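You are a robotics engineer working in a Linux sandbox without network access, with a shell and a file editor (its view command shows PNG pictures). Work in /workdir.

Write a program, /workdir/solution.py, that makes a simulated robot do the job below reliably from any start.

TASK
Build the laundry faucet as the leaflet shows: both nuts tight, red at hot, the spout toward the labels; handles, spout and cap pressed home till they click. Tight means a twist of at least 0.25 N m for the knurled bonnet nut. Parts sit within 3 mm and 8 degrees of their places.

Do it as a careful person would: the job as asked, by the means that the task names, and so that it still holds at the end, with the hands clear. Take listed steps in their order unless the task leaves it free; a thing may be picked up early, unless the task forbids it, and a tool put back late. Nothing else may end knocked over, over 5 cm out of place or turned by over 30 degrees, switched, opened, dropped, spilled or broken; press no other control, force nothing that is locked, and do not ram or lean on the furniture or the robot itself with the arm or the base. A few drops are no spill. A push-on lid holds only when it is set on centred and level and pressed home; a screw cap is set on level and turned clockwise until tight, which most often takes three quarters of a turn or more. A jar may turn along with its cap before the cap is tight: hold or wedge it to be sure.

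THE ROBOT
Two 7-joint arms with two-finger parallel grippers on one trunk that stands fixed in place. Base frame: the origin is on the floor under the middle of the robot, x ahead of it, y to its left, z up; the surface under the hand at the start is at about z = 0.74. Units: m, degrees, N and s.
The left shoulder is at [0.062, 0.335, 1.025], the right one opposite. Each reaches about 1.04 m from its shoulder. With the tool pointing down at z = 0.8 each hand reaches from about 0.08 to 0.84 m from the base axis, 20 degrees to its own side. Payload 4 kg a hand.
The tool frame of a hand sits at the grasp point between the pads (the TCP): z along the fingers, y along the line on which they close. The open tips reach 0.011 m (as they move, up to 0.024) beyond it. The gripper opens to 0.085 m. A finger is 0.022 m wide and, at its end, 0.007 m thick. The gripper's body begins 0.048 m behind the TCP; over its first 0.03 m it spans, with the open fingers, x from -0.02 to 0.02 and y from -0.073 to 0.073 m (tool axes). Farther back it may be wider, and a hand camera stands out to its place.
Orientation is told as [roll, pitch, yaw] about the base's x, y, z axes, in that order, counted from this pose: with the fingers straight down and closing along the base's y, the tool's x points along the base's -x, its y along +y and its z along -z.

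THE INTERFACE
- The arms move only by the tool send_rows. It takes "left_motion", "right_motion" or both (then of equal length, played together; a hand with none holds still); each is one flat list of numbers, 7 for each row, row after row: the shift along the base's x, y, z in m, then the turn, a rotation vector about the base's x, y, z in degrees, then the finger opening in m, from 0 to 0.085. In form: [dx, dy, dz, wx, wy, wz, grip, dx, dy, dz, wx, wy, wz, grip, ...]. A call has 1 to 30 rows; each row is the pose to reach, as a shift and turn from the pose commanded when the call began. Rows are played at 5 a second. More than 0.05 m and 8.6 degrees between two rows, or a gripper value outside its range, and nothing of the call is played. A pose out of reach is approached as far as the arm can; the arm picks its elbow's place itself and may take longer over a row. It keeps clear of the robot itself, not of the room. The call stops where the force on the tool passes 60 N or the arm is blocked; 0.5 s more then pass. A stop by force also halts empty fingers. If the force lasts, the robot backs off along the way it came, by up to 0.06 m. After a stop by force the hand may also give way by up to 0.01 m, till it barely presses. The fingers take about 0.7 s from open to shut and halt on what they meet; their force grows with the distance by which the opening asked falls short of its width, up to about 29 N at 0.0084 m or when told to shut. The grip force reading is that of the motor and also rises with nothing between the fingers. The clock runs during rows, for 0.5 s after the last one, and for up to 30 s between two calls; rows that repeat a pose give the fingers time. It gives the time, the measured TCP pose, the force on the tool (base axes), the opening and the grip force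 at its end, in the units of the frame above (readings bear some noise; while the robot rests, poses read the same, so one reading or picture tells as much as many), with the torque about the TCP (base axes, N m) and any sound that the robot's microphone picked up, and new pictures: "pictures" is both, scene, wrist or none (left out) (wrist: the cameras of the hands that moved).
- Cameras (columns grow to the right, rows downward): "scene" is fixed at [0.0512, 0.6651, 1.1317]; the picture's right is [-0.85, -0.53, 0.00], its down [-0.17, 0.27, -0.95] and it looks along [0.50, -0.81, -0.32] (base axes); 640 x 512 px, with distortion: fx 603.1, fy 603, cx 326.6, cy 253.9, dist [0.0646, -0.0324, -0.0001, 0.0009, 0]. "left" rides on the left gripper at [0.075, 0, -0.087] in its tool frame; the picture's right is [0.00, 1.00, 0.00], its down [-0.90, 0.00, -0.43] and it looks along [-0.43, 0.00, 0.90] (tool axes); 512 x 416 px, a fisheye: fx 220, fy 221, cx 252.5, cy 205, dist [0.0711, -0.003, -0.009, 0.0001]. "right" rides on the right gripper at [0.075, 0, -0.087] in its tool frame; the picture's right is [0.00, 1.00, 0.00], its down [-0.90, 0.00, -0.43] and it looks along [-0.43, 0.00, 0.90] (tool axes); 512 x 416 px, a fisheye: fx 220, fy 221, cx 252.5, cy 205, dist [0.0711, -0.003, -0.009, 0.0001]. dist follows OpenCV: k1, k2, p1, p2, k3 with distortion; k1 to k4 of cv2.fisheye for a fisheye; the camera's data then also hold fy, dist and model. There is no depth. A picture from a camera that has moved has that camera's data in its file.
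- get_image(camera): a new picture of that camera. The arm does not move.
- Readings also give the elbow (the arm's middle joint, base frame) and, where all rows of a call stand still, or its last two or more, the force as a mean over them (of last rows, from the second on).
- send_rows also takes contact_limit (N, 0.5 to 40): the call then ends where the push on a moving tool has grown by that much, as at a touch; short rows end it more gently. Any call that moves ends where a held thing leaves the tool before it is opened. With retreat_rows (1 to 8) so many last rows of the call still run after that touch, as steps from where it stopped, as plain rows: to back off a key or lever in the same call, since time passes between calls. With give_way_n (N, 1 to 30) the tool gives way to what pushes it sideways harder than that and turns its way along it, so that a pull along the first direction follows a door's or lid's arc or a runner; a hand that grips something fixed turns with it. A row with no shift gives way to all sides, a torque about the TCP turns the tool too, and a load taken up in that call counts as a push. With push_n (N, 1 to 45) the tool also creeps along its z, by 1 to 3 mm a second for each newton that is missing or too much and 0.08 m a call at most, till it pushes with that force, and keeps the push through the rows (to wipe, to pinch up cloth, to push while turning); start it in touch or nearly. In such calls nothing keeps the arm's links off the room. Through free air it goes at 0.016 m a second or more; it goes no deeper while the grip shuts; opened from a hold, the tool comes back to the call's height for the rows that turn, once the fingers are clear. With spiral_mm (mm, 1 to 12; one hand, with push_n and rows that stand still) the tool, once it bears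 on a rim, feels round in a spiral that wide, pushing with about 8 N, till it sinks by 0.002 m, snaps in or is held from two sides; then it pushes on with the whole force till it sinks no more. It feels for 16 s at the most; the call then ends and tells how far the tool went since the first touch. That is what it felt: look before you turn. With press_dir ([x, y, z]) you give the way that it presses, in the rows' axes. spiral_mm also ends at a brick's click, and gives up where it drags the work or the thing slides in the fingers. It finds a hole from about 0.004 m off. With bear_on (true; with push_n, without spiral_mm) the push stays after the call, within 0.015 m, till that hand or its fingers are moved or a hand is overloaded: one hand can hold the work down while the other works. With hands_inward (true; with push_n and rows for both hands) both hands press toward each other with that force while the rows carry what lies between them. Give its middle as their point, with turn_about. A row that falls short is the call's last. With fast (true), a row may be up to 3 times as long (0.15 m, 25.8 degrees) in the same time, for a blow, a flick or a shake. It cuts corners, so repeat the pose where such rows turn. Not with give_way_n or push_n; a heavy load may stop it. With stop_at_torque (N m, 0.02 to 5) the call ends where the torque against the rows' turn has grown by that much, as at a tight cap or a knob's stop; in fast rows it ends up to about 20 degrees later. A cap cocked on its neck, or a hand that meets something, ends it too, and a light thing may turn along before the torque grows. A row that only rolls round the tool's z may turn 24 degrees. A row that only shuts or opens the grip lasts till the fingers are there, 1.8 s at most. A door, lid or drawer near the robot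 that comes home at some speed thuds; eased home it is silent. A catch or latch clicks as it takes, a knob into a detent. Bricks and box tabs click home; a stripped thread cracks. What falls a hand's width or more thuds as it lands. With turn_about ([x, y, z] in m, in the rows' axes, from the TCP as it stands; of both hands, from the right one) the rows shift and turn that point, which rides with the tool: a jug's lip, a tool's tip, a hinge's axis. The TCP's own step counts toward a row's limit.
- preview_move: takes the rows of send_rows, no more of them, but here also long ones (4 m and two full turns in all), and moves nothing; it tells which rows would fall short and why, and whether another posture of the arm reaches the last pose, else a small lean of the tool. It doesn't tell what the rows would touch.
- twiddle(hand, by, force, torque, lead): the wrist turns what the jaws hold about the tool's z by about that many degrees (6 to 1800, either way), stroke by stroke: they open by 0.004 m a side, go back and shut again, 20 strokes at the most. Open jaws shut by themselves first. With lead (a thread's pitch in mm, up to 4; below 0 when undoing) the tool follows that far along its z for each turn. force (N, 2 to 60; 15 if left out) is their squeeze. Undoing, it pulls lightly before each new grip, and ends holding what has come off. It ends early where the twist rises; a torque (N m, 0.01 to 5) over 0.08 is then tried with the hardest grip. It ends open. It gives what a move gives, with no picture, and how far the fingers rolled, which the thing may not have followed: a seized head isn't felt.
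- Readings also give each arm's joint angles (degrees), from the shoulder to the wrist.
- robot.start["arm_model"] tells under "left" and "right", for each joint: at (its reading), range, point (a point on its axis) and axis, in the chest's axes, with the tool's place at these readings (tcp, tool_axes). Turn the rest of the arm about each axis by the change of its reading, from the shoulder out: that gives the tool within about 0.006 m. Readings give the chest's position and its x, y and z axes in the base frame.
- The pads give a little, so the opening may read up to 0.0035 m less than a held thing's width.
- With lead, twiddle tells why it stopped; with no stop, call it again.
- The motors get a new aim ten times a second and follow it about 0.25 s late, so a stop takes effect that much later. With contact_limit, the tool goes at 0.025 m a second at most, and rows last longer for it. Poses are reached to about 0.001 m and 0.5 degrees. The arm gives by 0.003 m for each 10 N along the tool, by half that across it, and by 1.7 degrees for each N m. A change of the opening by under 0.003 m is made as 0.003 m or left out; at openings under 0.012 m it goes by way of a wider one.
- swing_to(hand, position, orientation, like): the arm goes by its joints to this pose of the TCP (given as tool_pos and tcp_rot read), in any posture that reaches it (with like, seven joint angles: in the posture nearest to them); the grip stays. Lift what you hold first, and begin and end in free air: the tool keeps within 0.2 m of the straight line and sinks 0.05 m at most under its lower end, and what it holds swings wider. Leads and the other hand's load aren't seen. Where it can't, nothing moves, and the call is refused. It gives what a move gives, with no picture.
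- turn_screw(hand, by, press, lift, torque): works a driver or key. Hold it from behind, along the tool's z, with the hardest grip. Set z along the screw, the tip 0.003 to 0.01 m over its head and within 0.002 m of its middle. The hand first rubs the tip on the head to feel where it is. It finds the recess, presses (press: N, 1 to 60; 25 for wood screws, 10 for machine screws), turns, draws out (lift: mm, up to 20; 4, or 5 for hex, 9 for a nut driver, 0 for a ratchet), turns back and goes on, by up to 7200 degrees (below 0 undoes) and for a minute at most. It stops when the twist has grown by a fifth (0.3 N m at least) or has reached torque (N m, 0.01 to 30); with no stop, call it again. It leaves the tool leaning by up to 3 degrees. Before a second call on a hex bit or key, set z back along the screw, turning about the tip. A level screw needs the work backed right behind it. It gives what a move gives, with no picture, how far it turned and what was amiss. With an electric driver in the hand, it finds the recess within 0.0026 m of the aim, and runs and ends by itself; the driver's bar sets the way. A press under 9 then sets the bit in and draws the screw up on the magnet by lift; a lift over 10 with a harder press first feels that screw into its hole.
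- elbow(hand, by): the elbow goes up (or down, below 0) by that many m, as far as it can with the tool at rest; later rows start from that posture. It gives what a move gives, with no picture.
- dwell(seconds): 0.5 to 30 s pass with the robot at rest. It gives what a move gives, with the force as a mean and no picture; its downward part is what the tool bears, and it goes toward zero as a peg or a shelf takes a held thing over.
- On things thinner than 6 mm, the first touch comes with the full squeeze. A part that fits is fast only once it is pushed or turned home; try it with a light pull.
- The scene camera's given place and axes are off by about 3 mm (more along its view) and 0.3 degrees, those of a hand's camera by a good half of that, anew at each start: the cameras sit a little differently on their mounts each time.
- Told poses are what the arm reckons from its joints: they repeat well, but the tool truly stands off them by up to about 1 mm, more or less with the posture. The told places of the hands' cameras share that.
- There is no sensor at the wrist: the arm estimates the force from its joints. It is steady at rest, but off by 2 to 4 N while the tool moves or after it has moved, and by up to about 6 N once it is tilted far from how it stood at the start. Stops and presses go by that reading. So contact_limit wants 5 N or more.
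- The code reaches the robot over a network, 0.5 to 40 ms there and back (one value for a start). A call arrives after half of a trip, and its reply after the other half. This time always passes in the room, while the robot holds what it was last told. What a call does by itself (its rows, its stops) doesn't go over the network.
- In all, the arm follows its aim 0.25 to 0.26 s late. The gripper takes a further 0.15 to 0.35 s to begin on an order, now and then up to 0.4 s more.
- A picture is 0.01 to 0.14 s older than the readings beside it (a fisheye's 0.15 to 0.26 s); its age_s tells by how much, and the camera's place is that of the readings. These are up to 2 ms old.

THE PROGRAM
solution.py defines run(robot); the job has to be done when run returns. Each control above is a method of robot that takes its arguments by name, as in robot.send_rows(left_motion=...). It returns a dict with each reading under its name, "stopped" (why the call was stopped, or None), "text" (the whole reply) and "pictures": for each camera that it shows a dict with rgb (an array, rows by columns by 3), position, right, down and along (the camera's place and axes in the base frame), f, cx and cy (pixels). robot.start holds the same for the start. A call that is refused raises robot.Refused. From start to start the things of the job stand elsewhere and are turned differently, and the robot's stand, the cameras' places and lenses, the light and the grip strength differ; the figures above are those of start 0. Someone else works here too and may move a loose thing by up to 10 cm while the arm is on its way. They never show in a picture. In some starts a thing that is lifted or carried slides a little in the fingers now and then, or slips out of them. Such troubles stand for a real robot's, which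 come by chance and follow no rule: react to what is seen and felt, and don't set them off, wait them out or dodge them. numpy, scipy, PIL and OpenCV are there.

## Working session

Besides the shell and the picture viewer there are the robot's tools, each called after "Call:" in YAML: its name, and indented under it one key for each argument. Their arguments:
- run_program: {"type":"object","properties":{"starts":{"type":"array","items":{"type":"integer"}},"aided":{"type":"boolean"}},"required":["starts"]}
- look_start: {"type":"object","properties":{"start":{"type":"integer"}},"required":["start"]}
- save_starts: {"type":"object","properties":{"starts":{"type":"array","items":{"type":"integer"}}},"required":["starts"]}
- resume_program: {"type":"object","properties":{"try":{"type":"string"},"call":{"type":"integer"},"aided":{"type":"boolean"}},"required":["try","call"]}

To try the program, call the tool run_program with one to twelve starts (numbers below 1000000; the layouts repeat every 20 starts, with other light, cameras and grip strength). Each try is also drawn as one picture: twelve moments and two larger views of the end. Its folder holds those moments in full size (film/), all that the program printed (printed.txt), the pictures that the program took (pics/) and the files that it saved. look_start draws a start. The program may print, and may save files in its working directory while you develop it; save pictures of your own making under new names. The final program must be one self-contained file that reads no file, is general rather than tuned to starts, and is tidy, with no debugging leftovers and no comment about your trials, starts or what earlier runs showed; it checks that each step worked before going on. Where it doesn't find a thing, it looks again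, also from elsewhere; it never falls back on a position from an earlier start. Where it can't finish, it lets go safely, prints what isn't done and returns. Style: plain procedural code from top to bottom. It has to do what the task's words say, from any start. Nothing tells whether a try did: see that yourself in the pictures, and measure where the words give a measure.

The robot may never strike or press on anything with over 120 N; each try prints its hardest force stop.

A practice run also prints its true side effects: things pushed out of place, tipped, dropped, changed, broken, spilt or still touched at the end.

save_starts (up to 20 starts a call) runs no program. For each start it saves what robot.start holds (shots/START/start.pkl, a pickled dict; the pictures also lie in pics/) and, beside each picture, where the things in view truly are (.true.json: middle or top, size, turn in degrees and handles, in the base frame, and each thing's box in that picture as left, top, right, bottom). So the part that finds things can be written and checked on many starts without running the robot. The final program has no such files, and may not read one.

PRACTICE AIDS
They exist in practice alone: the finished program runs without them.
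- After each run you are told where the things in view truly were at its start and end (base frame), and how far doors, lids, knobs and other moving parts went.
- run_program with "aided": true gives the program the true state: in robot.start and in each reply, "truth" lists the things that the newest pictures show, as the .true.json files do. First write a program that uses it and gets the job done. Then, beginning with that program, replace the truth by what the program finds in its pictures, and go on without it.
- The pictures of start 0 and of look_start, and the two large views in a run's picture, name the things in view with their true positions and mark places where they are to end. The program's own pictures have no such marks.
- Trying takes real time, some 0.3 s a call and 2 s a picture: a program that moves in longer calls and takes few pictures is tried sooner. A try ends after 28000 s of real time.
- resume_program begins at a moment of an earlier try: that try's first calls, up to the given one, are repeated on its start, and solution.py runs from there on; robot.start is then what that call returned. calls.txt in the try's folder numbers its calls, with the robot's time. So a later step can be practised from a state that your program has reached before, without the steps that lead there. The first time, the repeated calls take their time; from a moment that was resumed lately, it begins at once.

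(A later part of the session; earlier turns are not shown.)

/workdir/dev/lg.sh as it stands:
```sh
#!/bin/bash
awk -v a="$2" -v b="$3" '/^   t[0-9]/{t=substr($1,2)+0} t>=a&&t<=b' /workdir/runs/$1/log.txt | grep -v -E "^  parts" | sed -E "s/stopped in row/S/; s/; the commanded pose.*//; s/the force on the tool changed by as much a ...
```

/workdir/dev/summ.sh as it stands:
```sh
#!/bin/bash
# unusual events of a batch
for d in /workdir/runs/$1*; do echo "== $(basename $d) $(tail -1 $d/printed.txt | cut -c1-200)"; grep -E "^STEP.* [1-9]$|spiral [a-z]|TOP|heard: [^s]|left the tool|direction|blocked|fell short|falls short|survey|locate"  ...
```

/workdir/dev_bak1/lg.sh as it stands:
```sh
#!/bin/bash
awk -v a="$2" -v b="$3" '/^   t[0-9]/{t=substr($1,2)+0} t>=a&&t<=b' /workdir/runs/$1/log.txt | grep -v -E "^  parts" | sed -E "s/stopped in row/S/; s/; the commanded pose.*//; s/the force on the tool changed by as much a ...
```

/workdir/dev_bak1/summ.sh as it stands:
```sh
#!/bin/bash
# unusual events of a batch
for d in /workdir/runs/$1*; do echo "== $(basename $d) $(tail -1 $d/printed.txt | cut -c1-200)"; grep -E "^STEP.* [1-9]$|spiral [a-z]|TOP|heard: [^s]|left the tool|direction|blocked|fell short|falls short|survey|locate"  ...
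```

Call:
run_program:
  starts: [108,116,98,99,100,101,102,103,104,105,106,107]
  aided: true

```text
start 108: the program ran to its end; ended at 2510 s after 376 calls; force stops 0; side effects: none; picture: runs/014_start108/film.png
truly, at the start (base frame, m): faucet body middle [0.615, 0.089, 0.776], turned -158.0 degrees; rubber valve seat middle [0.498, 0.446, 0.748], turned -93.0 degrees; valve cartridge middle [0.563, 0.443, 0.764], turned -93.0 degrees; red index plug middle [0.474, -0.181, 0.752], turned -87.0 degrees; rubber valve seat middle [0.494, 0.361, 0.748], turned -93.0 degrees; valve cartridge middle [0.558, 0.358, 0.764], turned -93.0 degrees; blue index plug middle [0.477, -0.241, 0.752], turned -87.0 degrees; spout collar middle [0.68, -0.182, 0.753], turned -87.0 degrees; breaker float middle [0.61, -0.185, 0.755], turned -87.0 degrees; knurled bonnet nut middle [0.631, 0.439, 0.752], turned -93.0 degrees; faucet handle middle [0.706, 0.435, 0.758], turned -93.0 degrees; knurled bonnet nut middle [0.626, 0.354, 0.752], turned -93.0 degrees; faucet handle middle [0.701, 0.35, 0.758], turned -93.0 degrees; swing spout middle [0.613, -0.315, 0.786], turned -87.0 degrees; breaker cap middle [0.54, -0.203, 0.76], turned -87.0 degrees; teal valve tray middle [0.601, 0.405, 0.746], turned -93.0 degrees
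truly, at the end (base frame, m): faucet body middle [0.587, 0.067, 0.776], turned -159.0 degrees; valve cartridge middle [0.635, 0.086, 0.831], turned 169.0 degrees; red index plug middle [0.474, -0.181, 0.752], turned -87.0 degrees; valve cartridge middle [0.539, 0.048, 0.831], turned 31.0 degrees; blue index plug middle [0.477, -0.241, 0.752], turned -87.0 degrees; spout collar middle [0.68, -0.182, 0.753], turned -87.0 degrees; breaker float middle [0.61, -0.185, 0.755], turned -87.0 degrees; knurled bonnet nut middle [0.631, 0.439, 0.752], turned -93.0 degrees; faucet handle middle [0.706, 0.435, 0.758], turned -93.0 degrees; knurled bonnet nut middle [0.625, 0.352, 0.752], turned 75.0 degrees; faucet handle middle [0.701, 0.35, 0.758], turned -93.0 degrees; swing spout middle [0.613, -0.315, 0.786], turned -87.0 degrees; breaker cap middle [0.54, -0.203, 0.76], turned -87.0 degrees; hand towel middle [0.177, -0.582, 0.996], its own corners [[0.358, -0.572, 0.824], [0.008, -0.577, 0.824], [0.0, -0.603, 0.852], [0.343, -0.596, 0.852]], 7% lying open; teal spout tray middle [0.582, -0.247, 0.757], turned -87.0 degrees; teal valve tray middle [0.601, 0.405, 0.746], turned -93.0 degrees
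Not done: nut (hot), nut (cold), collar (middle), handle (hot), handle (cold), red plug (hot), blue plug (cold), spout (middle), float (middle), cap (middle)

start 116: the program ran to its end; ended at 741 s after 392 calls; force stops 0; side effects: none; picture: runs/014_start116/film.png
truly, at the start (base frame, m): faucet body middle [0.623, -0.052, 0.776], turned -97.0 degrees; rubber valve seat middle [0.465, 0.315, 0.748], turned -95.0 degrees; valve cartridge middle [0.53, 0.309, 0.764], turned -95.0 degrees; red index plug middle [0.438, -0.293, 0.752], turned -87.0 degrees; rubber valve seat middle [0.458, 0.23, 0.748], turned -95.0 degrees; valve cartridge middle [0.522, 0.224, 0.764], turned -95.0 degrees; blue index plug middle [0.441, -0.353, 0.752], turned -87.0 degrees; spout collar middle [0.643, -0.293, 0.753], turned -87.0 degrees; breaker float middle [0.573, -0.296, 0.755], turned -87.0 degrees; knurled bonnet nut middle [0.598, 0.303, 0.752], turned -95.0 degrees; faucet handle middle [0.673, 0.296, 0.758], turned -95.0 degrees; knurled bonnet nut middle [0.59, 0.218, 0.752], turned -95.0 degrees; faucet handle middle [0.665, 0.211, 0.758], turned -95.0 degrees; swing spout middle [0.578, -0.426, 0.786], turned -87.0 degrees; breaker cap middle [0.504, -0.315, 0.76], turned -87.0 degrees; teal valve tray middle [0.567, 0.27, 0.746], turned -95.0 degrees
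truly, at the end (base frame, m): faucet body middle [0.6, -0.035, 0.776], turned -94.0 degrees; blue index plug middle [0.597, -0.086, 0.857], turned -91.0 degrees; spout collar middle [0.601, -0.036, 0.801], turned -91.0 degrees; knurled bonnet nut middle [0.597, -0.086, 0.812], turned -134.0 degrees; faucet handle middle [0.596, -0.086, 0.842], turned -99.0 degrees; knurled bonnet nut middle [0.603, 0.015, 0.812], turned -133.0 degrees; faucet handle middle [0.603, 0.015, 0.842], turned -99.0 degrees; swing spout middle [0.538, -0.03, 0.834], turned -95.0 degrees; breaker cap middle [0.6, -0.035, 0.878], turned -85.0 degrees; teal spout tray middle [0.546, -0.358, 0.757], turned -87.0 degrees; teal valve tray middle [0.567, 0.27, 0.746], turned -95.0 degrees
The faucet is built.

start 98: the program ran to its end; ended at 738 s after 396 calls; force stops 0; side effects: none; picture: runs/014_start98/film.png
truly, at the start (base frame, m): faucet body middle [0.553, -0.066, 0.776], turned 69.0 degrees; rubber valve seat middle [0.501, 0.281, 0.748], turned -94.0 degrees; valve cartridge middle [0.566, 0.276, 0.764], turned -94.0 degrees; red index plug middle [0.479, -0.26, 0.752], turned -90.0 degrees; rubber valve seat middle [0.495, 0.196, 0.748], turned -94.0 degrees; valve cartridge middle [0.56, 0.191, 0.764], turned -94.0 degrees; blue index plug middle [0.479, -0.32, 0.752], turned -90.0 degrees; spout collar middle [0.684, -0.271, 0.753], turned -90.0 degrees; breaker float middle [0.614, -0.271, 0.755], turned -90.0 degrees; knurled bonnet nut middle [0.634, 0.271, 0.752], turned -94.0 degrees; faucet handle middle [0.709, 0.265, 0.758], turned -94.0 degrees; knurled bonnet nut middle [0.627, 0.186, 0.752], turned -94.0 degrees; faucet handle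 middle [0.702, 0.181, 0.758], turned -94.0 degrees; swing spout middle [0.611, -0.401, 0.786], turned -90.0 degrees; breaker cap middle [0.544, -0.285, 0.76], turned -90.0 degrees; teal valve tray middle [0.603, 0.238, 0.746], turned -94.0 degrees
truly, at the end (base frame, m): faucet body middle [0.553, -0.066, 0.776], turned 69.0 degrees; red index plug middle [0.535, -0.114, 0.857], turned -111.0 degrees; blue index plug middle [0.571, -0.019, 0.857], turned -135.0 degrees; spout collar middle [0.552, -0.067, 0.801], turned -111.0 degrees; knurled bonnet nut middle [0.535, -0.114, 0.812], turned -143.0 degrees; faucet handle middle [0.571, -0.019, 0.842], turned -115.0 degrees; knurled bonnet nut middle [0.571, -0.019, 0.812], turned -130.0 degrees; faucet handle middle [0.535, -0.114, 0.842], turned -115.0 degrees; swing spout middle [0.611, -0.089, 0.834], turned 69.0 degrees; breaker cap middle [0.553, -0.066, 0.878], turned -111.0 degrees; teal spout tray middle [0.582, -0.331, 0.757], turned -91.0 degrees; teal valve tray middle [0.603, 0.238, 0.746], turned -94.0 degrees
The faucet is built.

start 99: the program ran to its end; ended at 729 s after 387 calls; force stops 0; side effects: none; picture: runs/014_start99/film.png
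truly, at the start (base frame, m): faucet body middle [0.482, -0.049, 0.776], turned -108.0 degrees; rubber valve seat middle [0.383, 0.242, 0.748], turned -88.0 degrees; valve cartridge middle [0.448, 0.244, 0.764], turned -88.0 degrees; red index plug middle [0.38, -0.247, 0.752], turned -94.0 degrees; rubber valve seat middle [0.385, 0.157, 0.748], turned -88.0 degrees; valve cartridge middle [0.45, 0.159, 0.764], turned -88.0 degrees; blue index plug middle [0.376, -0.307, 0.752], turned -94.0 degrees; spout collar middle [0.584, -0.273, 0.753], turned -94.0 degrees; breaker float middle [0.514, -0.268, 0.755], turned -94.0 degrees; knurled bonnet nut middle [0.516, 0.246, 0.752], turned -88.0 degrees; faucet handle middle [0.591, 0.248, 0.758], turned -88.0 degrees; knurled bonnet nut middle [0.518, 0.161, 0.752], turned -88.0 degrees; faucet handle middle [0.593, 0.163, 0.758], turned -88.0 degrees; swing spout middle [0.502, -0.397, 0.786], turned -94.0 degrees; breaker cap middle [0.443, -0.277, 0.76], turned -94.0 degrees; teal spout tray middle [0.48, -0.325, 0.757], turned -94.0 degrees
truly, at the end (base frame, m): faucet body middle [0.482, -0.049, 0.776], turned -108.0 degrees; red index plug middle [0.497, -0.001, 0.857], turned -112.0 degrees; blue index plug middle [0.466, -0.097, 0.857], turned -112.0 degrees; spout collar middle [0.482, -0.05, 0.801], turned -112.0 degrees; breaker float middle [0.482, -0.049, 0.874], turned -112.0 degrees; knurled bonnet nut middle [0.497, -0.001, 0.812], turned -139.0 degrees; faucet handle middle [0.466, -0.097, 0.842], turned -107.0 degrees; knurled bonnet nut middle [0.466, -0.098, 0.812], turned -138.0 degrees; faucet handle middle [0.497, -0.001, 0.842], turned -106.0 degrees; swing spout middle [0.422, -0.032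, 0.834], turned -106.0 degrees; breaker cap middle [0.482, -0.049, 0.878], turned -114.0 degrees; teal spout tray middle [0.479, -0.325, 0.757], turned -95.0 degrees; teal valve tray middle [0.489, 0.21, 0.746], turned -88.0 degrees; blue tape gun middle [0.511, 0.644, 0.769], turned 10.0 degrees
The faucet is built.

start 100: the program ran to its end; ended at 755 s after 387 calls; force stops 0; side effects: none; picture: runs/014_start100/film.png
truly, at the start (base frame, m): faucet body middle [0.465, -0.07, 0.776], turned 20.0 degrees; rubber valve seat middle [0.351, 0.24, 0.748], turned -93.0 degrees; valve cartridge middle [0.416, 0.236, 0.764], turned -93.0 degrees; red index plug middle [0.351, -0.34, 0.752], turned -83.0 degrees; rubber valve seat middle [0.346, 0.155, 0.748], turned -93.0 degrees; valve cartridge middle [0.411, 0.151, 0.764], turned -93.0 degrees; blue index plug middle [0.358, -0.399, 0.752], turned -83.0 degrees; spout collar middle [0.556, -0.326, 0.753], turned -83.0 degrees; breaker float middle [0.487, -0.334, 0.755], turned -83.0 degrees; knurled bonnet nut middle [0.484, 0.232, 0.752], turned -93.0 degrees; faucet handle middle [0.559, 0.227, 0.758], turned -93.0 degrees; knurled bonnet nut middle [0.479, 0.147, 0.752], turned -93.0 degrees; faucet handle middle [0.554, 0.142, 0.758], turned -93.0 degrees; swing spout middle [0.5, -0.463, 0.786], turned -83.0 degrees; breaker cap middle [0.419, -0.357, 0.76], turned -83.0 degrees; teal valve tray middle [0.454, 0.199, 0.746], turned -93.0 degrees
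truly, at the end (base frame, m): faucet body middle [0.465, -0.07, 0.776], turned 20.0 degrees; red index plug middle [0.417, -0.087, 0.857], turned -150.0 degrees; blue index plug middle [0.513, -0.051, 0.857], turned -153.0 degrees; spout collar middle [0.464, -0.069, 0.801], turned -147.0 degrees; breaker float middle [0.465, -0.069, 0.874], turned -153.0 degrees; knurled bonnet nut middle [0.417, -0.087, 0.812], turned -5.0 degrees; faucet handle middle [0.417, -0.087, 0.842], turned 16.0 degrees; knurled bonnet nut middle [0.512, -0.052, 0.812], turned -2.0 degrees; faucet handle middle [0.513, -0.051, 0.842], turned 16.0 degrees; swing spout middle [0.487, -0.127, 0.834], turned 21.0 degrees; breaker cap middle [0.465, -0.07, 0.878], turned -152.0 degrees; teal spout tray middle [0.464, -0.397, 0.757], turned -83.0 degrees; teal valve tray middle [0.454, 0.199, 0.746], turned -93.0 degrees; blue tape gun middle [0.461, 0.594, 0.769], turned 10.0 degrees
The faucet is built.

start 101: the program ran to its end; ended at 823 s after 409 calls; force stops 0; side effects: none; picture: runs/014_start101/film.png
truly, at the start (base frame, m): faucet body middle [0.424, -0.089, 0.776], turned 1.0 degrees; rubber valve seat middle [0.357, 0.219, 0.748], turned -91.0 degrees; valve cartridge middle [0.422, 0.217, 0.764], turned -91.0 degrees; red index plug middle [0.358, -0.311, 0.752], turned -101.0 degrees; rubber valve seat middle [0.355, 0.134, 0.748], turned -91.0 degrees; valve cartridge middle [0.42, 0.132, 0.764], turned -91.0 degrees; blue index plug middle [0.347, -0.37, 0.752], turned -101.0 degrees; spout collar middle [0.558, -0.359, 0.753], turned -101.0 degrees; breaker float middle [0.489, -0.346, 0.755], turned -101.0 degrees; knurled bonnet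 nut middle [0.49, 0.216, 0.752], turned -91.0 degrees; faucet handle middle [0.565, 0.214, 0.758], turned -91.0 degrees; knurled bonnet nut middle [0.488, 0.131, 0.752], turned -91.0 degrees; faucet handle middle [0.563, 0.129, 0.758], turned -91.0 degrees; swing spout middle [0.462, -0.473, 0.786], turned -101.0 degrees; breaker cap middle [0.417, -0.348, 0.76], turned -101.0 degrees; teal spout tray middle [0.448, -0.399, 0.757], turned -101.0 degrees
truly, at the end (base frame, m): faucet body middle [0.425, -0.088, 0.776], turned 1.0 degrees; red index plug middle [0.374, -0.089, 0.857], turned 170.0 degrees; blue index plug middle [0.476, -0.087, 0.857], turned 169.0 degrees; spout collar middle [0.425, -0.088, 0.801], turned 168.0 degrees; breaker float middle [0.424, -0.088, 0.874], turned 170.0 degrees; knurled bonnet nut middle [0.374, -0.089, 0.812], turned -20.0 degrees; faucet handle middle [0.476, -0.088, 0.842], turned -8.0 degrees; knurled bonnet nut middle [0.475, -0.088, 0.812], turned -24.0 degrees; faucet handle middle [0.374, -0.089, 0.842], turned -1.0 degrees; swing spout middle [0.426, -0.15, 0.834], turned 1.0 degrees; breaker cap middle [0.425, -0.088, 0.878], turned 167.0 degrees; teal spout tray middle [0.448, -0.399, 0.757], turned -101.0 degrees; teal valve tray middle [0.462, 0.182, 0.746], turned -91.0 degrees; faucet leaflet middle [0.766, -0.189, 0.873], turned -90.0 degrees
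The faucet is built.

start 102: the program ran to its end; ended at 726 s after 256 calls; force stops 0; side effects: none; picture: runs/014_start102/film.png
truly, at the start (base frame, m): faucet body middle [0.593, 0.005, 0.776], turned 88.0 degrees; rubber valve seat middle [0.439, 0.35, 0.748], turned -94.0 degrees; valve cartridge middle [0.504, 0.346, 0.764], turned -94.0 degrees; red index plug middle [0.462, -0.179, 0.752], turned -95.0 degrees; rubber valve seat middle [0.434, 0.265, 0.748], turned -94.0 degrees; valve cartridge middle [0.499, 0.261, 0.764], turned -94.0 degrees; blue index plug middle [0.457, -0.239, 0.752], turned -95.0 degrees; spout collar middle [0.665, -0.206, 0.753], turned -95.0 degrees; breaker float middle [0.595, -0.2, 0.755], turned -95.0 degrees; knurled bonnet nut middle [0.572, 0.341, 0.752], turned -94.0 degrees; faucet handle middle [0.647, 0.337, 0.758], turned -94.0 degrees; knurled bonnet nut middle [0.567, 0.256, 0.752], turned -94.0 degrees; faucet handle middle [0.642, 0.252, 0.758], turned -94.0 degrees; swing spout middle [0.583, -0.33, 0.786], turned -95.0 degrees; breaker cap middle [0.524, -0.209, 0.76], turned -95.0 degrees; teal spout tray middle [0.561, -0.258, 0.757], turned -95.0 degrees
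truly, at the end (base frame, m): faucet body middle [0.588, 0.016, 0.776], turned 90.0 degrees; valve cartridge middle [0.587, 0.066, 0.821], turned -91.0 degrees; red index plug middle [0.462, -0.179, 0.752], turned -95.0 degrees; valve cartridge middle [0.588, -0.035, 0.821], turned -93.0 degrees; blue index plug middle [0.457, -0.239, 0.752], turned -95.0 degrees; spout collar middle [0.665, -0.206, 0.753], turned -95.0 degrees; breaker float middle [0.595, -0.2, 0.755], turned -95.0 degrees; knurled bonnet nut middle [0.588, -0.035, 0.812], turned 175.0 degrees; faucet handle middle [0.647, 0.337, 0.758], turned -94.0 degrees; knurled bonnet nut middle [0.588, 0.066, 0.818], turned 142.0 degrees; faucet handle middle [0.642, 0.252, 0.758], turned -94.0 degrees; swing spout middle [0.583, -0.33, 0.786], turned -95.0 degrees; breaker cap middle [0.524, -0.209, 0.76], turned -95.0 degrees; teal valve tray middle [0.542, 0.308, 0.746], turned -94.0 degrees; teal spout tray middle [0.561, -0.258, 0.757], turned -95.0 degrees; hand towel middle [0.127, -0.632, 0.996], its own corners [[0.308, -0.622, 0.824], [-0.042, -0.627, 0.824], [-0.05, -0.653, 0.852], [0.293, -0.646, 0.852]], 7% lying open
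Not done: nut (cold), collar (middle), handle (hot), handle (cold), red plug (hot), blue plug (cold), spout (middle), float (middle), cap (middle)

start 103: the program ran to its end; ended at 763 s after 407 calls; force stops 0; side effects: none; picture: runs/014_start103/film.png
truly, at the start (base frame, m): faucet body middle [0.554, -0.082, 0.776], turned 82.0 degrees; rubber valve seat middle [0.461, 0.32, 0.748], turned -93.0 degrees; valve cartridge middle [0.526, 0.317, 0.764], turned -93.0 degrees; red index plug middle [0.433, -0.326, 0.752], turned -83.0 degrees; rubber valve seat middle [0.457, 0.236, 0.748], turned -93.0 degrees; valve cartridge middle [0.522, 0.232, 0.764], turned -93.0 degrees; blue index plug middle [0.44, -0.386, 0.752], turned -83.0 degrees; spout collar middle [0.638, -0.312, 0.753], turned -83.0 degrees; breaker float middle [0.568, -0.32, 0.755], turned -83.0 degrees; knurled bonnet nut middle [0.594, 0.313, 0.752], turned -93.0 degrees; faucet handle middle [0.669, 0.309, 0.758], turned -93.0 degrees; knurled bonnet nut middle [0.59, 0.228, 0.752], turned -93.0 degrees; faucet handle middle [0.664, 0.224, 0.758], turned -93.0 degrees; swing spout middle [0.582, -0.449, 0.786], turned -83.0 degrees; breaker cap middle [0.501, -0.343, 0.76], turned -83.0 degrees; teal spout tray middle [0.546, -0.383, 0.757], turned -83.0 degrees
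truly, at the end (base frame, m): faucet body middle [0.554, -0.082, 0.776], turned 82.0 degrees; red index plug middle [0.547, -0.133, 0.857], turned -91.0 degrees; blue index plug middle [0.561, -0.032, 0.857], turned -91.0 degrees; spout collar middle [0.554, -0.083, 0.801], turned -91.0 degrees; knurled bonnet nut middle [0.547, -0.133, 0.812], turned -134.0 degrees; faucet handle middle [0.561, -0.032, 0.842], turned -101.0 degrees; knurled bonnet nut middle [0.561, -0.032, 0.812], turned -131.0 degrees; faucet handle middle [0.547, -0.133, 0.842], turned -101.0 degrees; swing spout middle [0.615, -0.091, 0.834], turned 82.0 degrees; breaker cap middle [0.554, -0.082, 0.878], turned -90.0 degrees; teal spout tray middle [0.545, -0.383, 0.757], turned -83.0 degrees; teal valve tray middle [0.564, 0.28, 0.746], turned -93.0 degrees
The faucet is built.

start 104: the program ran to its end; ended at 749 s after 387 calls; force stops 0; side effects: none; picture: runs/014_start104/film.png
truly, at the start (base frame, m): faucet body middle [0.387, 0.077, 0.776], turned -41.0 degrees; rubber valve seat middle [0.297, 0.406, 0.748], turned -89.0 degrees; valve cartridge middle [0.362, 0.407, 0.764], turned -89.0 degrees; red index plug middle [0.274, -0.156, 0.752], turned -87.0 degrees; rubber valve seat middle [0.298, 0.321, 0.748], turned -89.0 degrees; valve cartridge middle [0.363, 0.322, 0.764], turned -89.0 degrees; blue index plug middle [0.277, -0.216, 0.752], turned -87.0 degrees; spout collar middle [0.479, -0.155, 0.753], turned -87.0 degrees; breaker float middle [0.409, -0.159, 0.755], turned -87.0 degrees; knurled bonnet nut middle [0.43, 0.409, 0.752], turned -89.0 degrees; faucet handle middle [0.505, 0.41, 0.758], turned -89.0 degrees; knurled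 bonnet nut middle [0.431, 0.324, 0.752], turned -89.0 degrees; faucet handle middle [0.506, 0.325, 0.758], turned -89.0 degrees; swing spout middle [0.414, -0.289, 0.786], turned -87.0 degrees; breaker cap middle [0.34, -0.178, 0.76], turned -87.0 degrees; teal valve tray middle [0.402, 0.373, 0.746], turned -89.0 degrees
truly, at the end (base frame, m): faucet body middle [0.388, 0.077, 0.776], turned -41.0 degrees; red index plug middle [0.35, 0.11, 0.857], turned 142.0 degrees; blue index plug middle [0.426, 0.044, 0.857], turned 142.0 degrees; spout collar middle [0.387, 0.077, 0.801], turned 143.0 degrees; breaker float middle [0.388, 0.077, 0.874], turned 142.0 degrees; knurled bonnet nut middle [0.349, 0.11, 0.812], turned -61.0 degrees; faucet handle middle [0.427, 0.044, 0.842], turned -40.0 degrees; knurled bonnet nut middle [0.426, 0.044, 0.812], turned -62.0 degrees; faucet handle middle [0.35, 0.11, 0.842], turned -40.0 degrees; swing spout middle [0.347, 0.031, 0.834], turned -41.0 degrees; breaker cap middle [0.388, 0.077, 0.878], turned 143.0 degrees; teal valve tray middle [0.402, 0.373, 0.746], turned -89.0 degrees; teal spout tray middle [0.382, -0.22, 0.757], turned -87.0 degrees
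The faucet is built.

start 105: the program ran to its end; ended at 734 s after 397 calls; force stops 0; side effects: none; picture: runs/014_start105/film.png
truly, at the start (base frame, m): faucet body middle [0.479, 0.052, 0.776], turned 63.0 degrees; rubber valve seat middle [0.338, 0.397, 0.748], turned -99.0 degrees; valve cartridge middle [0.402, 0.387, 0.764], turned -99.0 degrees; red index plug middle [0.326, -0.201, 0.752], turned -80.0 degrees; rubber valve seat middle [0.325, 0.313, 0.748], turned -99.0 degrees; valve cartridge middle [0.39, 0.303, 0.764], turned -99.0 degrees; blue index plug middle [0.337, -0.26, 0.752], turned -80.0 degrees; spout collar middle [0.53, -0.175, 0.753], turned -80.0 degrees; breaker float middle [0.461, -0.187, 0.755], turned -80.0 degrees; knurled bonnet nut middle [0.47, 0.377, 0.752], turned -99.0 degrees; faucet handle middle [0.544, 0.365, 0.758], turned -99.0 degrees; knurled bonnet nut middle [0.457, 0.293, 0.752], turned -99.0 degrees; faucet handle middle [0.531, 0.281, 0.758], turned -99.0 degrees; swing spout middle [0.482, -0.315, 0.786], turned -80.0 degrees; breaker cap middle [0.395, -0.214, 0.76], turned -80.0 degrees; teal valve tray middle [0.437, 0.346, 0.746], turned -99.0 degrees
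truly, at the end (base frame, m): faucet body middle [0.479, 0.052, 0.776], turned 63.0 degrees; red index plug middle [0.455, 0.007, 0.857], turned -108.0 degrees; blue index plug middle [0.502, 0.097, 0.857], turned -107.0 degrees; spout collar middle [0.479, 0.052, 0.801], turned -107.0 degrees; knurled bonnet nut middle [0.502, 0.097, 0.812], turned -150.0 degrees; faucet handle middle [0.502, 0.097, 0.842], turned -128.0 degrees; knurled bonnet nut middle [0.455, 0.007, 0.812], turned -157.0 degrees; faucet handle middle [0.455, 0.007, 0.842], turned -128.0 degrees; swing spout middle [0.533, 0.023, 0.834], turned 62.0 degrees; breaker cap middle [0.479, 0.052, 0.878], turned -107.0 degrees; teal valve tray middle [0.437, 0.346, 0.746], turned -99.0 degrees; teal spout tray middle [0.442, -0.252, 0.757], turned -80.0 degrees
The faucet is built.

start 106: the program ran to its end; ended at 768 s after 391 calls; force stops 0; side effects: none; picture: runs/014_start106/film.png
truly, at the start (base frame, m): faucet body middle [0.448, -0.01, 0.776], turned 128.0 degrees; rubber valve seat middle [0.406, 0.347, 0.748], turned -98.0 degrees; valve cartridge middle [0.471, 0.338, 0.764], turned -98.0 degrees; red index plug middle [0.387, -0.265, 0.752], turned -89.0 degrees; rubber valve seat middle [0.394, 0.263, 0.748], turned -98.0 degrees; valve cartridge middle [0.458, 0.254, 0.764], turned -98.0 degrees; blue index plug middle [0.387, -0.325, 0.752], turned -89.0 degrees; spout collar middle [0.592, -0.272, 0.753], turned -89.0 degrees; breaker float middle [0.522, -0.273, 0.755], turned -89.0 degrees; knurled bonnet nut middle [0.538, 0.328, 0.752], turned -98.0 degrees; faucet handle middle [0.612, 0.317, 0.758], turned -98.0 degrees; knurled bonnet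 nut middle [0.525, 0.244, 0.752], turned -98.0 degrees; faucet handle middle [0.6, 0.233, 0.758], turned -98.0 degrees; swing spout middle [0.521, -0.403, 0.786], turned -89.0 degrees; breaker cap middle [0.452, -0.289, 0.76], turned -89.0 degrees; teal spout tray middle [0.492, -0.333, 0.757], turned -89.0 degrees
truly, at the end (base frame, m): faucet body middle [0.449, -0.01, 0.776], turned 128.0 degrees; red index plug middle [0.481, -0.05, 0.857], turned 128.0 degrees; blue index plug middle [0.418, 0.03, 0.857], turned 128.0 degrees; spout collar middle [0.449, -0.01, 0.801], turned 128.0 degrees; knurled bonnet nut middle [0.48, -0.05, 0.812], turned -100.0 degrees; faucet handle middle [0.418, 0.03, 0.842], turned -61.0 degrees; knurled bonnet nut middle [0.418, 0.03, 0.812], turned -86.0 degrees; faucet handle middle [0.48, -0.05, 0.842], turned -61.0 degrees; swing spout middle [0.498, 0.027, 0.834], turned 127.0 degrees; breaker cap middle [0.449, -0.01, 0.878], turned 128.0 degrees; teal spout tray middle [0.492, -0.333, 0.757], turned -89.0 degrees; teal valve tray middle [0.505, 0.297, 0.746], turned -98.0 degrees
The faucet is built.

start 107: the program ran to its end; ended at 769 s after 400 calls; force stops 0; side effects: none; picture: runs/014_start107/film.png
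truly, at the start (base frame, m): faucet body middle [0.566, -0.029, 0.776], turned -154.0 degrees; rubber valve seat middle [0.434, 0.294, 0.748], turned -89.0 degrees; valve cartridge middle [0.499, 0.295, 0.764], turned -89.0 degrees; red index plug middle [0.453, -0.246, 0.752], turned -93.0 degrees; rubber valve seat middle [0.435, 0.209, 0.748], turned -89.0 degrees; valve cartridge middle [0.5, 0.21, 0.764], turned -89.0 degrees; blue index plug middle [0.45, -0.306, 0.752], turned -93.0 degrees; spout collar middle [0.657, -0.268, 0.753], turned -93.0 degrees; breaker float middle [0.587, -0.264, 0.755], turned -93.0 degrees; knurled bonnet nut middle [0.567, 0.295, 0.752], turned -89.0 degrees; faucet handle middle [0.642, 0.296, 0.758], turned -89.0 degrees; knurled bonnet nut middle [0.568, 0.21, 0.752], turned -89.0 degrees; faucet handle middle [0.643, 0.211, 0.758], turned -89.0 degrees; swing spout middle [0.578, -0.394, 0.786], turned -93.0 degrees; breaker cap middle [0.516, -0.275, 0.76], turned -93.0 degrees; teal spout tray middle [0.554, -0.322, 0.757], turned -93.0 degrees
truly, at the end (base frame, m): faucet body middle [0.566, -0.028, 0.776], turned -154.0 degrees; red index plug middle [0.612, -0.005, 0.857], turned -158.0 degrees; blue index plug middle [0.52, -0.05, 0.857], turned -157.0 degrees; spout collar middle [0.566, -0.028, 0.801], turned -158.0 degrees; breaker float middle [0.566, -0.028, 0.874], turned -158.0 degrees; knurled bonnet nut middle [0.52, -0.05, 0.812], turned -2.0 degrees; faucet handle middle [0.52, -0.05, 0.842], turned 27.0 degrees; knurled bonnet nut middle [0.612, -0.006, 0.812], turned -6.0 degrees; faucet handle middle [0.611, -0.006, 0.842], turned 27.0 degrees; swing spout middle [0.539, 0.028, 0.834], turned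 -154.0 degrees; breaker cap middle [0.566, -0.028, 0.878], turned -158.0 degrees; teal spout tray middle [0.553, -0.322, 0.757], turned -93.0 degrees; teal valve tray middle [0.54, 0.26, 0.746], turned -89.0 degrees; hand towel middle [0.127, -0.682, 0.996], its own corners [[0.308, -0.672, 0.824], [-0.042, -0.677, 0.824], [-0.05, -0.703, 0.852], [0.293, -0.696, 0.852]], 7% lying open
The faucet is built.
```

```bash
cd /workdir; dev/summ.sh 014; awk '/^STEP nut hot 0/{exit} {print}' runs/014_start108/log.txt | grep -E "STEP|FOOT|TOP|dark|check|mark|body|above " | cut -c1-200
```

```text
== 014_start100 The faucet is built.
 locate| seat survey| 2 TOP seat -0.1| 2 TOP seat -0.2| collar survey| handle survey| 2 TOP red plug -2.2| 2 TOP blue plug -3.0| direction 0.0|
== 014_start101 The faucet is built.
 locate| seat survey|STEP seat hot 1| seat survey| 2 TOP seat -0.1|STEP seat cold 1| seat survey| 2 TOP seat -0.3| FOOT after spiral cartridge 0.8| collar survey| 2 red plug survey| FOOT after spiral red plug 0.8491| 2 TOP red plug -0.6| 2 TOP blue plug -0.7| direction 0.0|
== 014_start102 Not done: nut (cold), collar (middle), handle (hot), handle (cold), red plug (hot), blue plug (cold), spout (middle), float (middle), cap (middle)
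 4 locate| seat survey| TOP seat -0.1| TOP seat -0.0| 2 TOP seat -0.1| t639.6 [595.1 55.8 890.5] LEFT|STEP nut cold 1| 18 nut survey|
== 014_start103 The faucet is built.
 locate| seat survey|STEP seat hot 1| seat survey| 2 TOP seat -0.4| 2 TOP seat -0.5| collar survey| 3 handle survey| 2 TOP red plug -0.3| 2 TOP blue plug -0.2| direction 0.0|
== 014_start104 The faucet is built.
 locate| seat survey| 2 TOP seat -0.3| 2 TOP seat -0.2| collar survey| 2 red plug survey| 2 TOP red plug -0.4| 2 TOP blue plug -0.4| direction -1.0|
== 014_start105 The faucet is built.
 locate| seat survey| 2 TOP seat 0.1| 2 TOP seat -0.0| t165.2 heard: thud|STEP nut hot 1| nut survey| collar survey| handle survey| 2 TOP red plug -0.4| 2 TOP blue plug -0.4| direction 0.5|
== 014_start106 The faucet is built.
 locate| seat survey| TOP seat -0.1| 3 TOP seat -0.2| FOOT after spiral cartridge 0.8007| FOOT after spiral cartridge 0.8028| collar survey| 2 handle survey| FOOT after spiral red plug 0.8489| 2 TOP red plug 0.0| 2 TOP blue plug -0.1| direction 0.0| FOOT after spiral float 0.8616| FOOT after spiral cap 0.8636|
== 014_start107 The faucet is built.
 locate| seat survey|STEP seat hot 1| seat survey| 2 TOP seat 0.4| 2 TOP seat -0.0| collar survey| handle survey| 2 red plug survey| FOOT after spiral red plug 0.849| 2 TOP red plug 0.3| FOOT after spiral blue plug 0.8497| 2 TOP blue plug 0.2| direction 0.5|
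== 014_start108 Not done: nut (hot), nut (cold), collar (middle), handle (hot), handle (cold), red plug (hot), blue plug (cold), spout (middle), float (middle), cap (middle)
 locate| seat survey| FOOT after spiral seat 0.8108| 2 TOP seat -0.0| FOOT after spiral seat 0.8107| 2 locate| 2 TOP seat -0.0| FOOT after spiral cartridge 0.8099| FOOT after spiral cartridge 0.8094|STEP nut hot 1| nut survey|STEP nut hot 2| nut survey|STEP nut hot 3| nut survey|STEP nut hot 4| nut survey|STEP nut hot 5| nut survey|STEP nut hot 6| nut survey|
== 014_start116 The faucet is built.
 locate| seat survey| 4 TOP seat 0.3| collar survey| 2 TOP red plug -0.8| FOOT after spiral blue plug 0.8489| 2 TOP blue plug -0.6| direction -0.5| FOOT after spiral float 0.8621|
== 014_start98 The faucet is built.
 locate| seat survey| 2 TOP seat -0.3| 2 TOP seat -0.2| collar survey| handle survey| 2 red plug survey| 2 TOP red plug -0.4| FOOT after spiral blue plug 0.8492| TOP blue plug -0.4| TOP blue plug -0.3| direction 0.0|
== 014_start99 The faucet is built.
 locate| seat survey| 2 TOP seat 0.8| TOP seat 1.0| TOP seat 0.9| collar survey| handle survey| 2 red plug survey| 2 TOP red plug -0.2| 2 TOP blue plug -0.1| FOOT after spiral spout 0.7932| direction 2.5|
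  body [   0.5807    0.065  -158.6454] 0.55
STEP seat hot 0
  body [   0.5806    0.0652 -158.5938] 0.54
  mark [2.09 0.98] -0.53 0.24
  above 0.26 [0.6279 0.0837 0.812 ]
  FOOT seat 0.8121 True
  FOOT after spiral seat 0.8108
   shot 17 seat check
  body [   0.5806    0.0651 -158.5979] 0.53
  seat dark 0.17
  body [   0.5807    0.0649 -158.6092] 0.51
  TOP seat -0.0
  TOP seat -0.0
STEP seat cold 0
  body [   0.5775    0.0634 -158.4687] 0.28
  mark [1.04 0.54] 0.9 0.34
  above 0.47 [0.5302 0.0447 0.812 ]
  FOOT seat 0.8113 True
  FOOT after spiral seat 0.8107
   shot 24 seat check
  body [   0.5773    0.0638 -157.8868] 0.24
  body [   0.587     0.0667 -158.595 ] 0.62
  seat dark 0.27
  body [   0.587     0.067  -158.5779] 0.63
  TOP seat -0.0
  TOP seat -0.0
STEP cartridge hot 0
  body [   0.5871    0.068  -158.6053] 0.91
  mark [-0.18 -0.44] -0.1 0.92
  above 0.65 [0.6342 0.0861 0.812 ]
  FOOT cartridge 0.8117 True
  FOOT after spiral cartridge 0.8099
   shot 33 cartridge check
  body [   0.5872    0.0675 -158.6108] 0.89
  check cartridge [-1.   1.2] -0.69 0.38 False
   shot 34 cartridge check
  body [   0.5871    0.0675 -158.6924] 0.91
  check cartridge [ 0.1 -0.8] 0.65 0.99 True
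STEP cartridge cold 0
  body [   0.5879    0.0672 -158.7607] 0.77
  mark [-0.45 -0.05] -0.14 0.94
  above 0.93 [0.54   0.0488 0.812 ]
  FOOT cartridge 0.8112 True
  FOOT after spiral cartridge 0.8094
   shot 40 cartridge check
  body [   0.5874    0.067  -158.5956] 0.66
  check cartridge [-0.7 -0.5] 0.68 0.99 True
```

```bash
cd /workdir && awk '/^STEP nut cold 0/{p=1} p{print}' runs/014_start102/log.txt | cut -c1-300 | head -60; cat runs/014_start102/printed.txt
```

```text
STEP nut cold 0
   t328.6 l [650.  320.7 886.7] e [ 0.1 -0.3 -0.3] [0.2, 0.1, 90.1] F [1.0, -0.8, -0.3] w 0.0572 0.0  
   t329.9 l [649.8 320.9 860.4] e [-0.1 -0.1  0.4] [0.2, -0.2, 90.2] F [-0.5, -2.3, 1.1] w 0.0572 0.1  
   shot 46 nut close
  parts [('nut', [0.647, 0.342, 0.744], 0.79), ('handle', [0.642, 0.251, 0.744], 1.02)]
  measure nut [0.6405 0.2517 0.76  ] d [-9.3  5.7] dr 1.71 share 0.77 False
   t330.9 l [650.  320.8 886.5] e [ 0.2 -0.2 -0.5] [0.0, -0.2, 90.1] F [0.0, 0.8, 0.5] w 0.0568 0.1  
   t332.1 l [646.7 417.3 887.1] e [0.1 0.3 0.1] [-0.1, 0.0, 90.1] F [-1.0, -1.1, 1.1] w 0.0572 0.0  
   t333.4 l [646.7 416.6 860.2] e [ 0.1 -0.4  0.2] [-0.1, 0.0, 90.1] F [-0.5, -0.5, 2.3] w 0.0572 0.0  
   shot 47 nut close
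  parts [('nut', [0.567, 0.256, 0.744], 0.92), ('handle', [0.647, 0.336, 0.744], 1.05)]
  measure nut [0.647  0.3361 0.76  ] d [ 0.3 -5.8] dr 1.62 share 0.47 False
   t334.3 l [646.4 417.4 886.6] e [-0.3  0.5 -0.4] [-0.1, 0.1, 90.1] F [1.6, 0.1, 1.4] w 0.0568 0.1  
   t335.4 l [565.7 330.7 886.9] e [-1.1 -0.4 -0.1] [-0.3, -0.1, 90.1] F [1.7, -1.2, 0.5] w 0.0572 0.0  
   t336.7 l [566.2 330.4 859.5] e [-0.6 -0.7 -0.5] [-0.1, 0.0, 90.1] F [-0.5, -1.5, 1.9] w 0.0572 0.0  
   shot 48 nut close
  parts [('nut', [0.567, 0.256, 0.744], 0.98), ('nut', [0.647, 0.251, 0.744], 0.75), ('nut', [0.653, 0.341, 0.744], 0.83)]
  measure nut [0.5666 0.256  0.76  ] d [-0.1 -0. ] dr 0.11 share 0.78 True
   t337.6 l [566.5 330.8 887.1] e [-0.2 -0.2  0.1] [-0.2, 0.0, 90.1] F [0.3, 0.5, 1.0] w 0.0572 0.1  
   t338.5 l [566.5 256.8 886.6] e [-0.1  0.8 -0.4] [0.0, -0.1, 90.2] F [1.2, -1.3, 0.8] w 0.0572 0.0  
   t340.1 l [566.9 255.8 788.3] e [ 0.3 -0.2 -0.2] [-0.1, 0.0, 90.0] F [0.3, -0.6, 2.7] w 0.0572 0.1  
   shot 49 nut hover
  hover nut [ 0.1 -0.1] 18.98 0.91
   t341.6 l [567.1 256.  770.6] e [ 0.4 -0.  -0.1] [-0.1, 0.0, 90.1] F [0.7, -0.3, 2.0] w 0.0572 0.0 {'contact_limit': 8} 
   t343.0 l [566.7 255.9 770.3] e [ 0.  -0.1 -0.4] [-0.1, 0.0, 90.1] F [0.4, -0.9, 0.9] w 0.038 44.2  
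   shot 50 nut lifted
   t344.3 l [566.2 256.4 890.4] e [-0.5  0.4  0.7] [-0.1, 0.0, 90.1] F [0.2, -1.0, 0.9] w 0.038 44.3  
   t345.9 l [596.5 129.3 890. ] e [ 0.6 -0.5  0.3] [0.2, -0.1, 88.2] F [0.9, -0.7, -0.1] w 0.038 43.9  
   shot 51 nut aim
  body [ 0.5926  0.004  87.9491] 0.71
  mark [ 0.38 -0.1 ] -0.04 0.96
   t346.8 l [595.8  54.5 888.7] e [ 1.  0. -1.] [0.0, -0.1, 87.8] F [1.7, 1.1, -1.1] w 0.038 43.7  
   t347.8 l [594.6  54.4 887.1] e [-0.2 -0.1 -0.2] [0.0, 0.1, 87.8] F [-1.2, 0.0, 0.5] w 0.038 43.7  
   shot 52 nut above
  above 0.97 [0.5948 0.0546 0.812 ]
   t350.7 l [594.8  54.8 858.1] e [ 0.   0.3 28.4] [0.0, 0.0, 87.7] F [-1.6, -0.2, -1.2] w 0.038 44.2 {'contact_limit': 6.0} 
   t353.4 l [594.6  54.9 836.4] e [-0.2  0.4  6.7] [0.3, 0.0, 87.7] F [1.5, -2.1, -2.2] w 0.038 43.8 {'contact_limit': 6.0} stopped in row 11 (left hand): the force on the tool changed by as much as was asked; the commanded pose now lies on the row's line, as far along as the tool got
  FOOT nut 0.8101 True
   t417.2 l [595.   55.7 838.8] e [0. 0. 0.] [-0.4, -0.6, -32.1] F [1.9, -0.8, 0.5] w 0.0568 0.1 twiddle fingers rolled: 840.0 strokes: 6
   t478.2 l [594.9  55.9 837.4] e [0. 0. 0.] [-0.3, -0.2, -32.0] F [-1.0, -3.1, -0.7] w 0.0568 0.0 twiddle fingers rolled: 720.0 strokes: 5
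   t501.5 l [594.7  55.5 837.4] e [0. 0. 0.] [-0.1, 0.4, 116.4] F [0.1, 0.2, -0.3] w 0.0568 0.1 twiddle fingers rolled: 21.0 strokes: 2 stopped: the twist at the wrist rose to the torque asked for
   t564.0 l [594.1  55.6 840.4] e [0. 0. 0.] [0.8, 0.0, -24.0] F [-0.6, 1.8, 0.8] w 0.056 0.1 twiddle fingers rolled: -760.0 strokes: 5
   t637.0 l [594.8  55.6 843.6] e [0. 0. 0.] [-0.2, 0.2, -23.7] F [0.5, -1.7, 0.2] w 0.0547 0.0 twiddle fingers rolled: -720.0 strokes: 5
   t638.2 l [594.7  55.5 843.7] e [-0.1 -0.1  0.1] [0.1, 0.0, -23.7] F [0.6, -1.0, -0.4] w 0.0369 43.4  
   t639.6 l [595.1  55.8 890.5] e [0.3 0.2 0.8] [0.0, -0.1, -23.8] F [0.4, -2.2, -1.3] w 0.026 1.1  stopped in row 2 (left hand): the held thing left the tool; the commanded pose is now the measured one
   t640.8 l [595.1  55.7 890.5] e [ 0.  -0.1  0. ] [0.0, -0.1, -23.8] F [0.2, -2.1, -1.3] w 0.0576 0.1  
STEP nut cold 1
   t644.5 l [595.1  93.5 941.1] e [  0.  -37.3 -48.9] [0.1, 0.0, -146.9] F [-0.7, -1.2, 0.4] w 0.0576 0.0  
   t648.6 l [595.  130.9 988.9] e [-0.1  0.1 -1.1] [-0.1, -0.1, 90.0] F [0.5, -1.9, 0.5] w 0.0576 0.0  
   shot 53 nut survey
  parts [('nut', [0.642, 0.258, 0.744], 0.92), ('handle', [0.64, 0.25, 0.744], 1.02)]
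   t650.6 l [642.4 332.6 887. ] e [ 0.2 -0.6 -0. ] [-0.1, 0.1, 90.0] F [1.1, -0.3, 1.2] w 0.0576 0.0  
   t651.9 l [642.1 333.2 859.6] e [-0.1  0.  -0.4] [-0.1, -0.1, 90.1] F [2.8, -1.2, 0.8] w 0.0576 0.1  
   shot 54 nut close
  parts [('nut', [0.647, 0.341, 0.744], 0.77), ('handle', [0.641, 0.251, 0.744], 1.04)]
  measure nut [0.6411 0.2508 0.76  ] d [-1.1 -7.4] dr 1.73 share 0.76 False
   t652.9 l [641.9 333.1 886.8] e [-0.2 -0.1 -0.2] [-0.1, 0.0, 90.1] F [1.5, -0.2, 0.9] w 0.0576 0.0  
   t653.8 l [646.5 415.7 886.4] e [-0.7 -0.7 -0.6] [0.0, 0.2, 90.0] F [-1.0, -1.1, 0.9] w 0.0576 0.0  
   t655.1 l [647.3 416.4 859.4] e [ 0.1  0.  -0.6] [-0.1, -0.1, 90.1] F [1.5, 0.3, 1.3] w 0.0576 0.1  
   shot 55 nut close
Not done: nut (cold), collar (middle), handle (hot), handle (cold), red plug (hot), blue plug (cold), spout (middle), float (middle), cap (middle)
```

```bash
cd /workdir && dev/lg.sh 014_start105 158 182 | cut -c1-260; echo; for s in 101 103 107; do echo == $s; grep -E "^STEP seat|hover seat|measure seat" runs/014_start$s/log.txt | cut -c1-140; done; echo; grep -B6 -A2 "TOP blue" runs/014_start100/log.txt | cut -c1-200 | head -12
```

```text
 t158.1 l [456.5 368.5 886.2] e [ 0. 0. -0.8] [-0.2, 0.0, 90.0] F [-0.3, -0.1, 1.2] w 0.0568 0.1 
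 t159.1 l [456.8 293. 886.8] e [ 0.1 -0.3 -0.2] [-0.1, -0.2, 90.0] F [-0.6, 1.0, -0.6] w 0.0568 0.0 
 t160.6 l [456.7 293.1 788.3] e [ 0. -0.2 -0.2] [0.1, 0.0, 90.0] F [-1.1, 0.5, -1.1] w 0.0568 0.1 
 shot 38 nut hover
 hover nut [-0. -0.7] 18.88 0.97
 t162.1 l [457.2 293.1 770.7] e [ 0.5 -0.2 -0. ] [0.1, 0.0, 90.0] F [-0.1, -0.5, -0.3] w 0.0568 0.0 {CL: 8} 
 t163.7 l [457.2 293.1 770.6] e [ 0.5 -0.2 -0.1] [0.1, 0.0, 90.0] F [-0.3, -0.2, -0.4] w 0.0376 22.9 
 shot 39 nut lifted
 t165.2 l [456.7 293.6 889.7] e [ 0. 0.3 -0. ] [0.1, 0.0, 90.0] F [0.5, -0.6, -0.9] w 0.0 17.6 heard: thud S 4 the held thing left the tool
 t166.4 l [456.8 293.6 889.6] e [ 0.1 0. -0.1] [0.1, 0.0, 90.0] F [0.5, -0.6, -0.9] w 0.0576 0.0 
STEP nut hot 1
 t167.9 l [456.7 368.5 990.1] e [ 0. -0.1 0.1] [0.1, 0.0, 90.0] F [-0.5, -0.3, -1.5] w 0.0572 0.1 
 shot 40 nut survey
 t169.3 l [464.2 364.6 887.1] e [-0.1 -0.3 0.1] [0.0, 0.0, 90.0] F [-0.8, 0.8, 0.3] w 0.0572 0.1 
 t170.6 l [464.5 364.9 859.5] e [ 0.2 0. -0.5] [-0.1, 0.0, 90.0] F [-0.6, -0.7, 0.0] w 0.0572 0.1 
 shot 41 nut close
 measure nut [0.464 0.2891 0.76 ] d [-0.3 -0.8] dr -0.0 share 0.71 True
 t171.5 l [464.6 365.3 887.3] e [0.3 0.4 0.3] [-0.1, 0.0, 90.0] F [-0.2, 0.4, -0.8] w 0.0572 0.0 
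 t172.5 l [463.7 288.8 886.5] e [-0.3 -0.3 -0.5] [0.0, -0.1, 90.0] F [-1.1, -0.2, 0.2] w 0.0572 0.0 
 t174.1 l [464.4 288.9 788.6] e [ 0.4 -0.2 0.1] [-0.1, 0.0, 90.0] F [-1.4, -1.0, 0.1] w 0.0576 0.0 
 shot 42 nut hover
 hover nut [ 0.3 -0.4] 18.75 0.96
 t175.6 l [464.4 289.1 770.7] e [ 0.3 0. -0. ] [-0.1, 0.0, 90.0] F [0.6, -0.4, -1.0] w 0.0572 0.0 {CL: 8} 
 t176.9 l [464.1 289.2 770.6] e [ 0. 0.1 -0.1] [0.0, -0.1, 90.0] F [0.5, -0.5, -0.7] w 0.0372 22.8 
 shot 43 nut lifted
 t178.2 l [463.9 289.2 890.5] e [-0.2 0.1 0.8] [0.0, 0.0, 90.0] F [-0.3, 0.3, -1.6] w 0.0372 22.9 
 t180.1 l [490.1 74. 889.4] e [ 0.2 0.2 -0.3] [-0.1, 0.2, 63.0] F [0.8, -0.4, -0.8] w 0.0372 23.0 
 shot 44 nut aim
 body [ 0.4789 0.0526 62.7739] 0.88
 mark [ 0.17 -0.27] -0.04 0.91
 t181.1 l [455.9 7.3 888.9] e [ 0. 0.1 -0.8] [-0.1, 0.0, 62.7] F [0.5, 0.7, -1.6] w 0.0372 22.6 
 t182.0 l [456. 7.2 887.9] e [ 0.1 -0. 0.3] [-0.2, 0.1, 62.6] F [1.1, -0.1, -2.4] w 0.0372 22.4 
 shot 45 nut above
 above 0.52 [0.4558 0.0072 0.812 ]

== 101
STEP seat hot 0
  measure seat [0.3553 0.135  0.7525] d [-1.3 -1.5] dr -0.0 share 0.68 True
  hover seat [-0.3 -4.1] 10.15 0.36
STEP seat hot 1
  measure seat [0.3553 0.1349 0.7525] d [0.  0.2] dr -0.05 share 0.67 True
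STEP seat cold 0
  measure seat [0.3573 0.2196 0.7525] d [-0.3  1.8] dr -0.05 share 0.63 True
  hover seat [-2.  -4.6] 9.63 0.4
STEP seat cold 1
  measure seat [0.3711 0.144  0.7525] d [ 0.9 -1.8] dr 0.12 share 0.7 True
  hover seat [-0.2 -0.5] 9.67 0.76
== 103
STEP seat hot 0
  measure seat [0.4559 0.2351 0.7525] d [-1.7  0. ] dr 0.02 share 0.93 True
  hover seat [-0. -4.] 9.69 0.41
STEP seat hot 1
  measure seat [0.5319 0.1901 0.7525] d [ 1.4 -1.1] dr -0.02 share 0.84 True
  hover seat [0.4 0.2] 9.84 0.71
STEP seat cold 0
  measure seat [0.4603 0.3199 0.7525] d [-1.8  5. ] dr 0.06 share 0.98 True
  hover seat [0.3 0.1] 9.89 0.74
== 107
STEP seat hot 0
  measure seat [0.4337 0.2956 0.7525] d [-3.1  2. ] dr -0.04 share 0.93 True
  hover seat [-4.6 -2. ] 9.43 0.22
STEP seat hot 1
  measure seat [0.4613 0.2418 0.7525] d [0.  0.1] dr -0.04 share 0.89 True
  hover seat [-0.6 -0. ] 9.72 0.78
STEP seat cold 0
  measure seat [0.4349 0.2107 0.7525] d [-0.6 -1.1] dr -0.06 share 0.97 True
  hover seat [-1.1 -0.5] 9.6 0.82

   t649.7 r [440.9 -79.5 910.9] e [ 0.7  0.  -0.1] [0.3, 0.0, -159.8] F [-1.9, -0.5, -0.4] w 0.0388 0.0  
   shot 82 blue plug press
  body [ 0.4628 -0.0708 20.434 ] 0.74
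   t651.2 r [510.2 -53.1 910.5] e [-0.2 -0.1 -0.5] [-0.1, 0.0, -159.7] F [0.1, 0.0, 0.5] w 0.0 18.9  
   t651.9 r [510.6 -52.9 901. ] e [0.2 0.1 0. ] [-0.2, 0.0, -159.7] F [0.8, -0.4, 1.3] w 0.0 18.1  
   t654.8 r [510.7 -53.3 886. ] e [ 0.3 -0.3  5. ] [-0.1, 0.0, -159.7] F [-0.1, -1.1, -0.3] w 0.0 18.1 {'contact_limit': 6.0} stopped in row 11 (right hand): the force on the tool changed by as much a
  TOP blue plug -3.0
   t656.4 r [510.8 -53.2 886. ] e [ 0.4 -0.2 11. ] [-0.1, 0.0, -159.7] F [-0.4, -0.9, -0.2] w 0.0 18.5 {'contact_limit': 12} stopped in row 5 (right hand): the force on the tool changed by as much as 
  TOP blue plug -3.0
STEP spout middle 0
   t657.1 r [510.3 -53.4 910.6] e [-0.1 -0.4 -0.4] [-0.1, 0.0, -159.7] F [-1.3, -1.2, -2.2] w 0.0 18.9  
```

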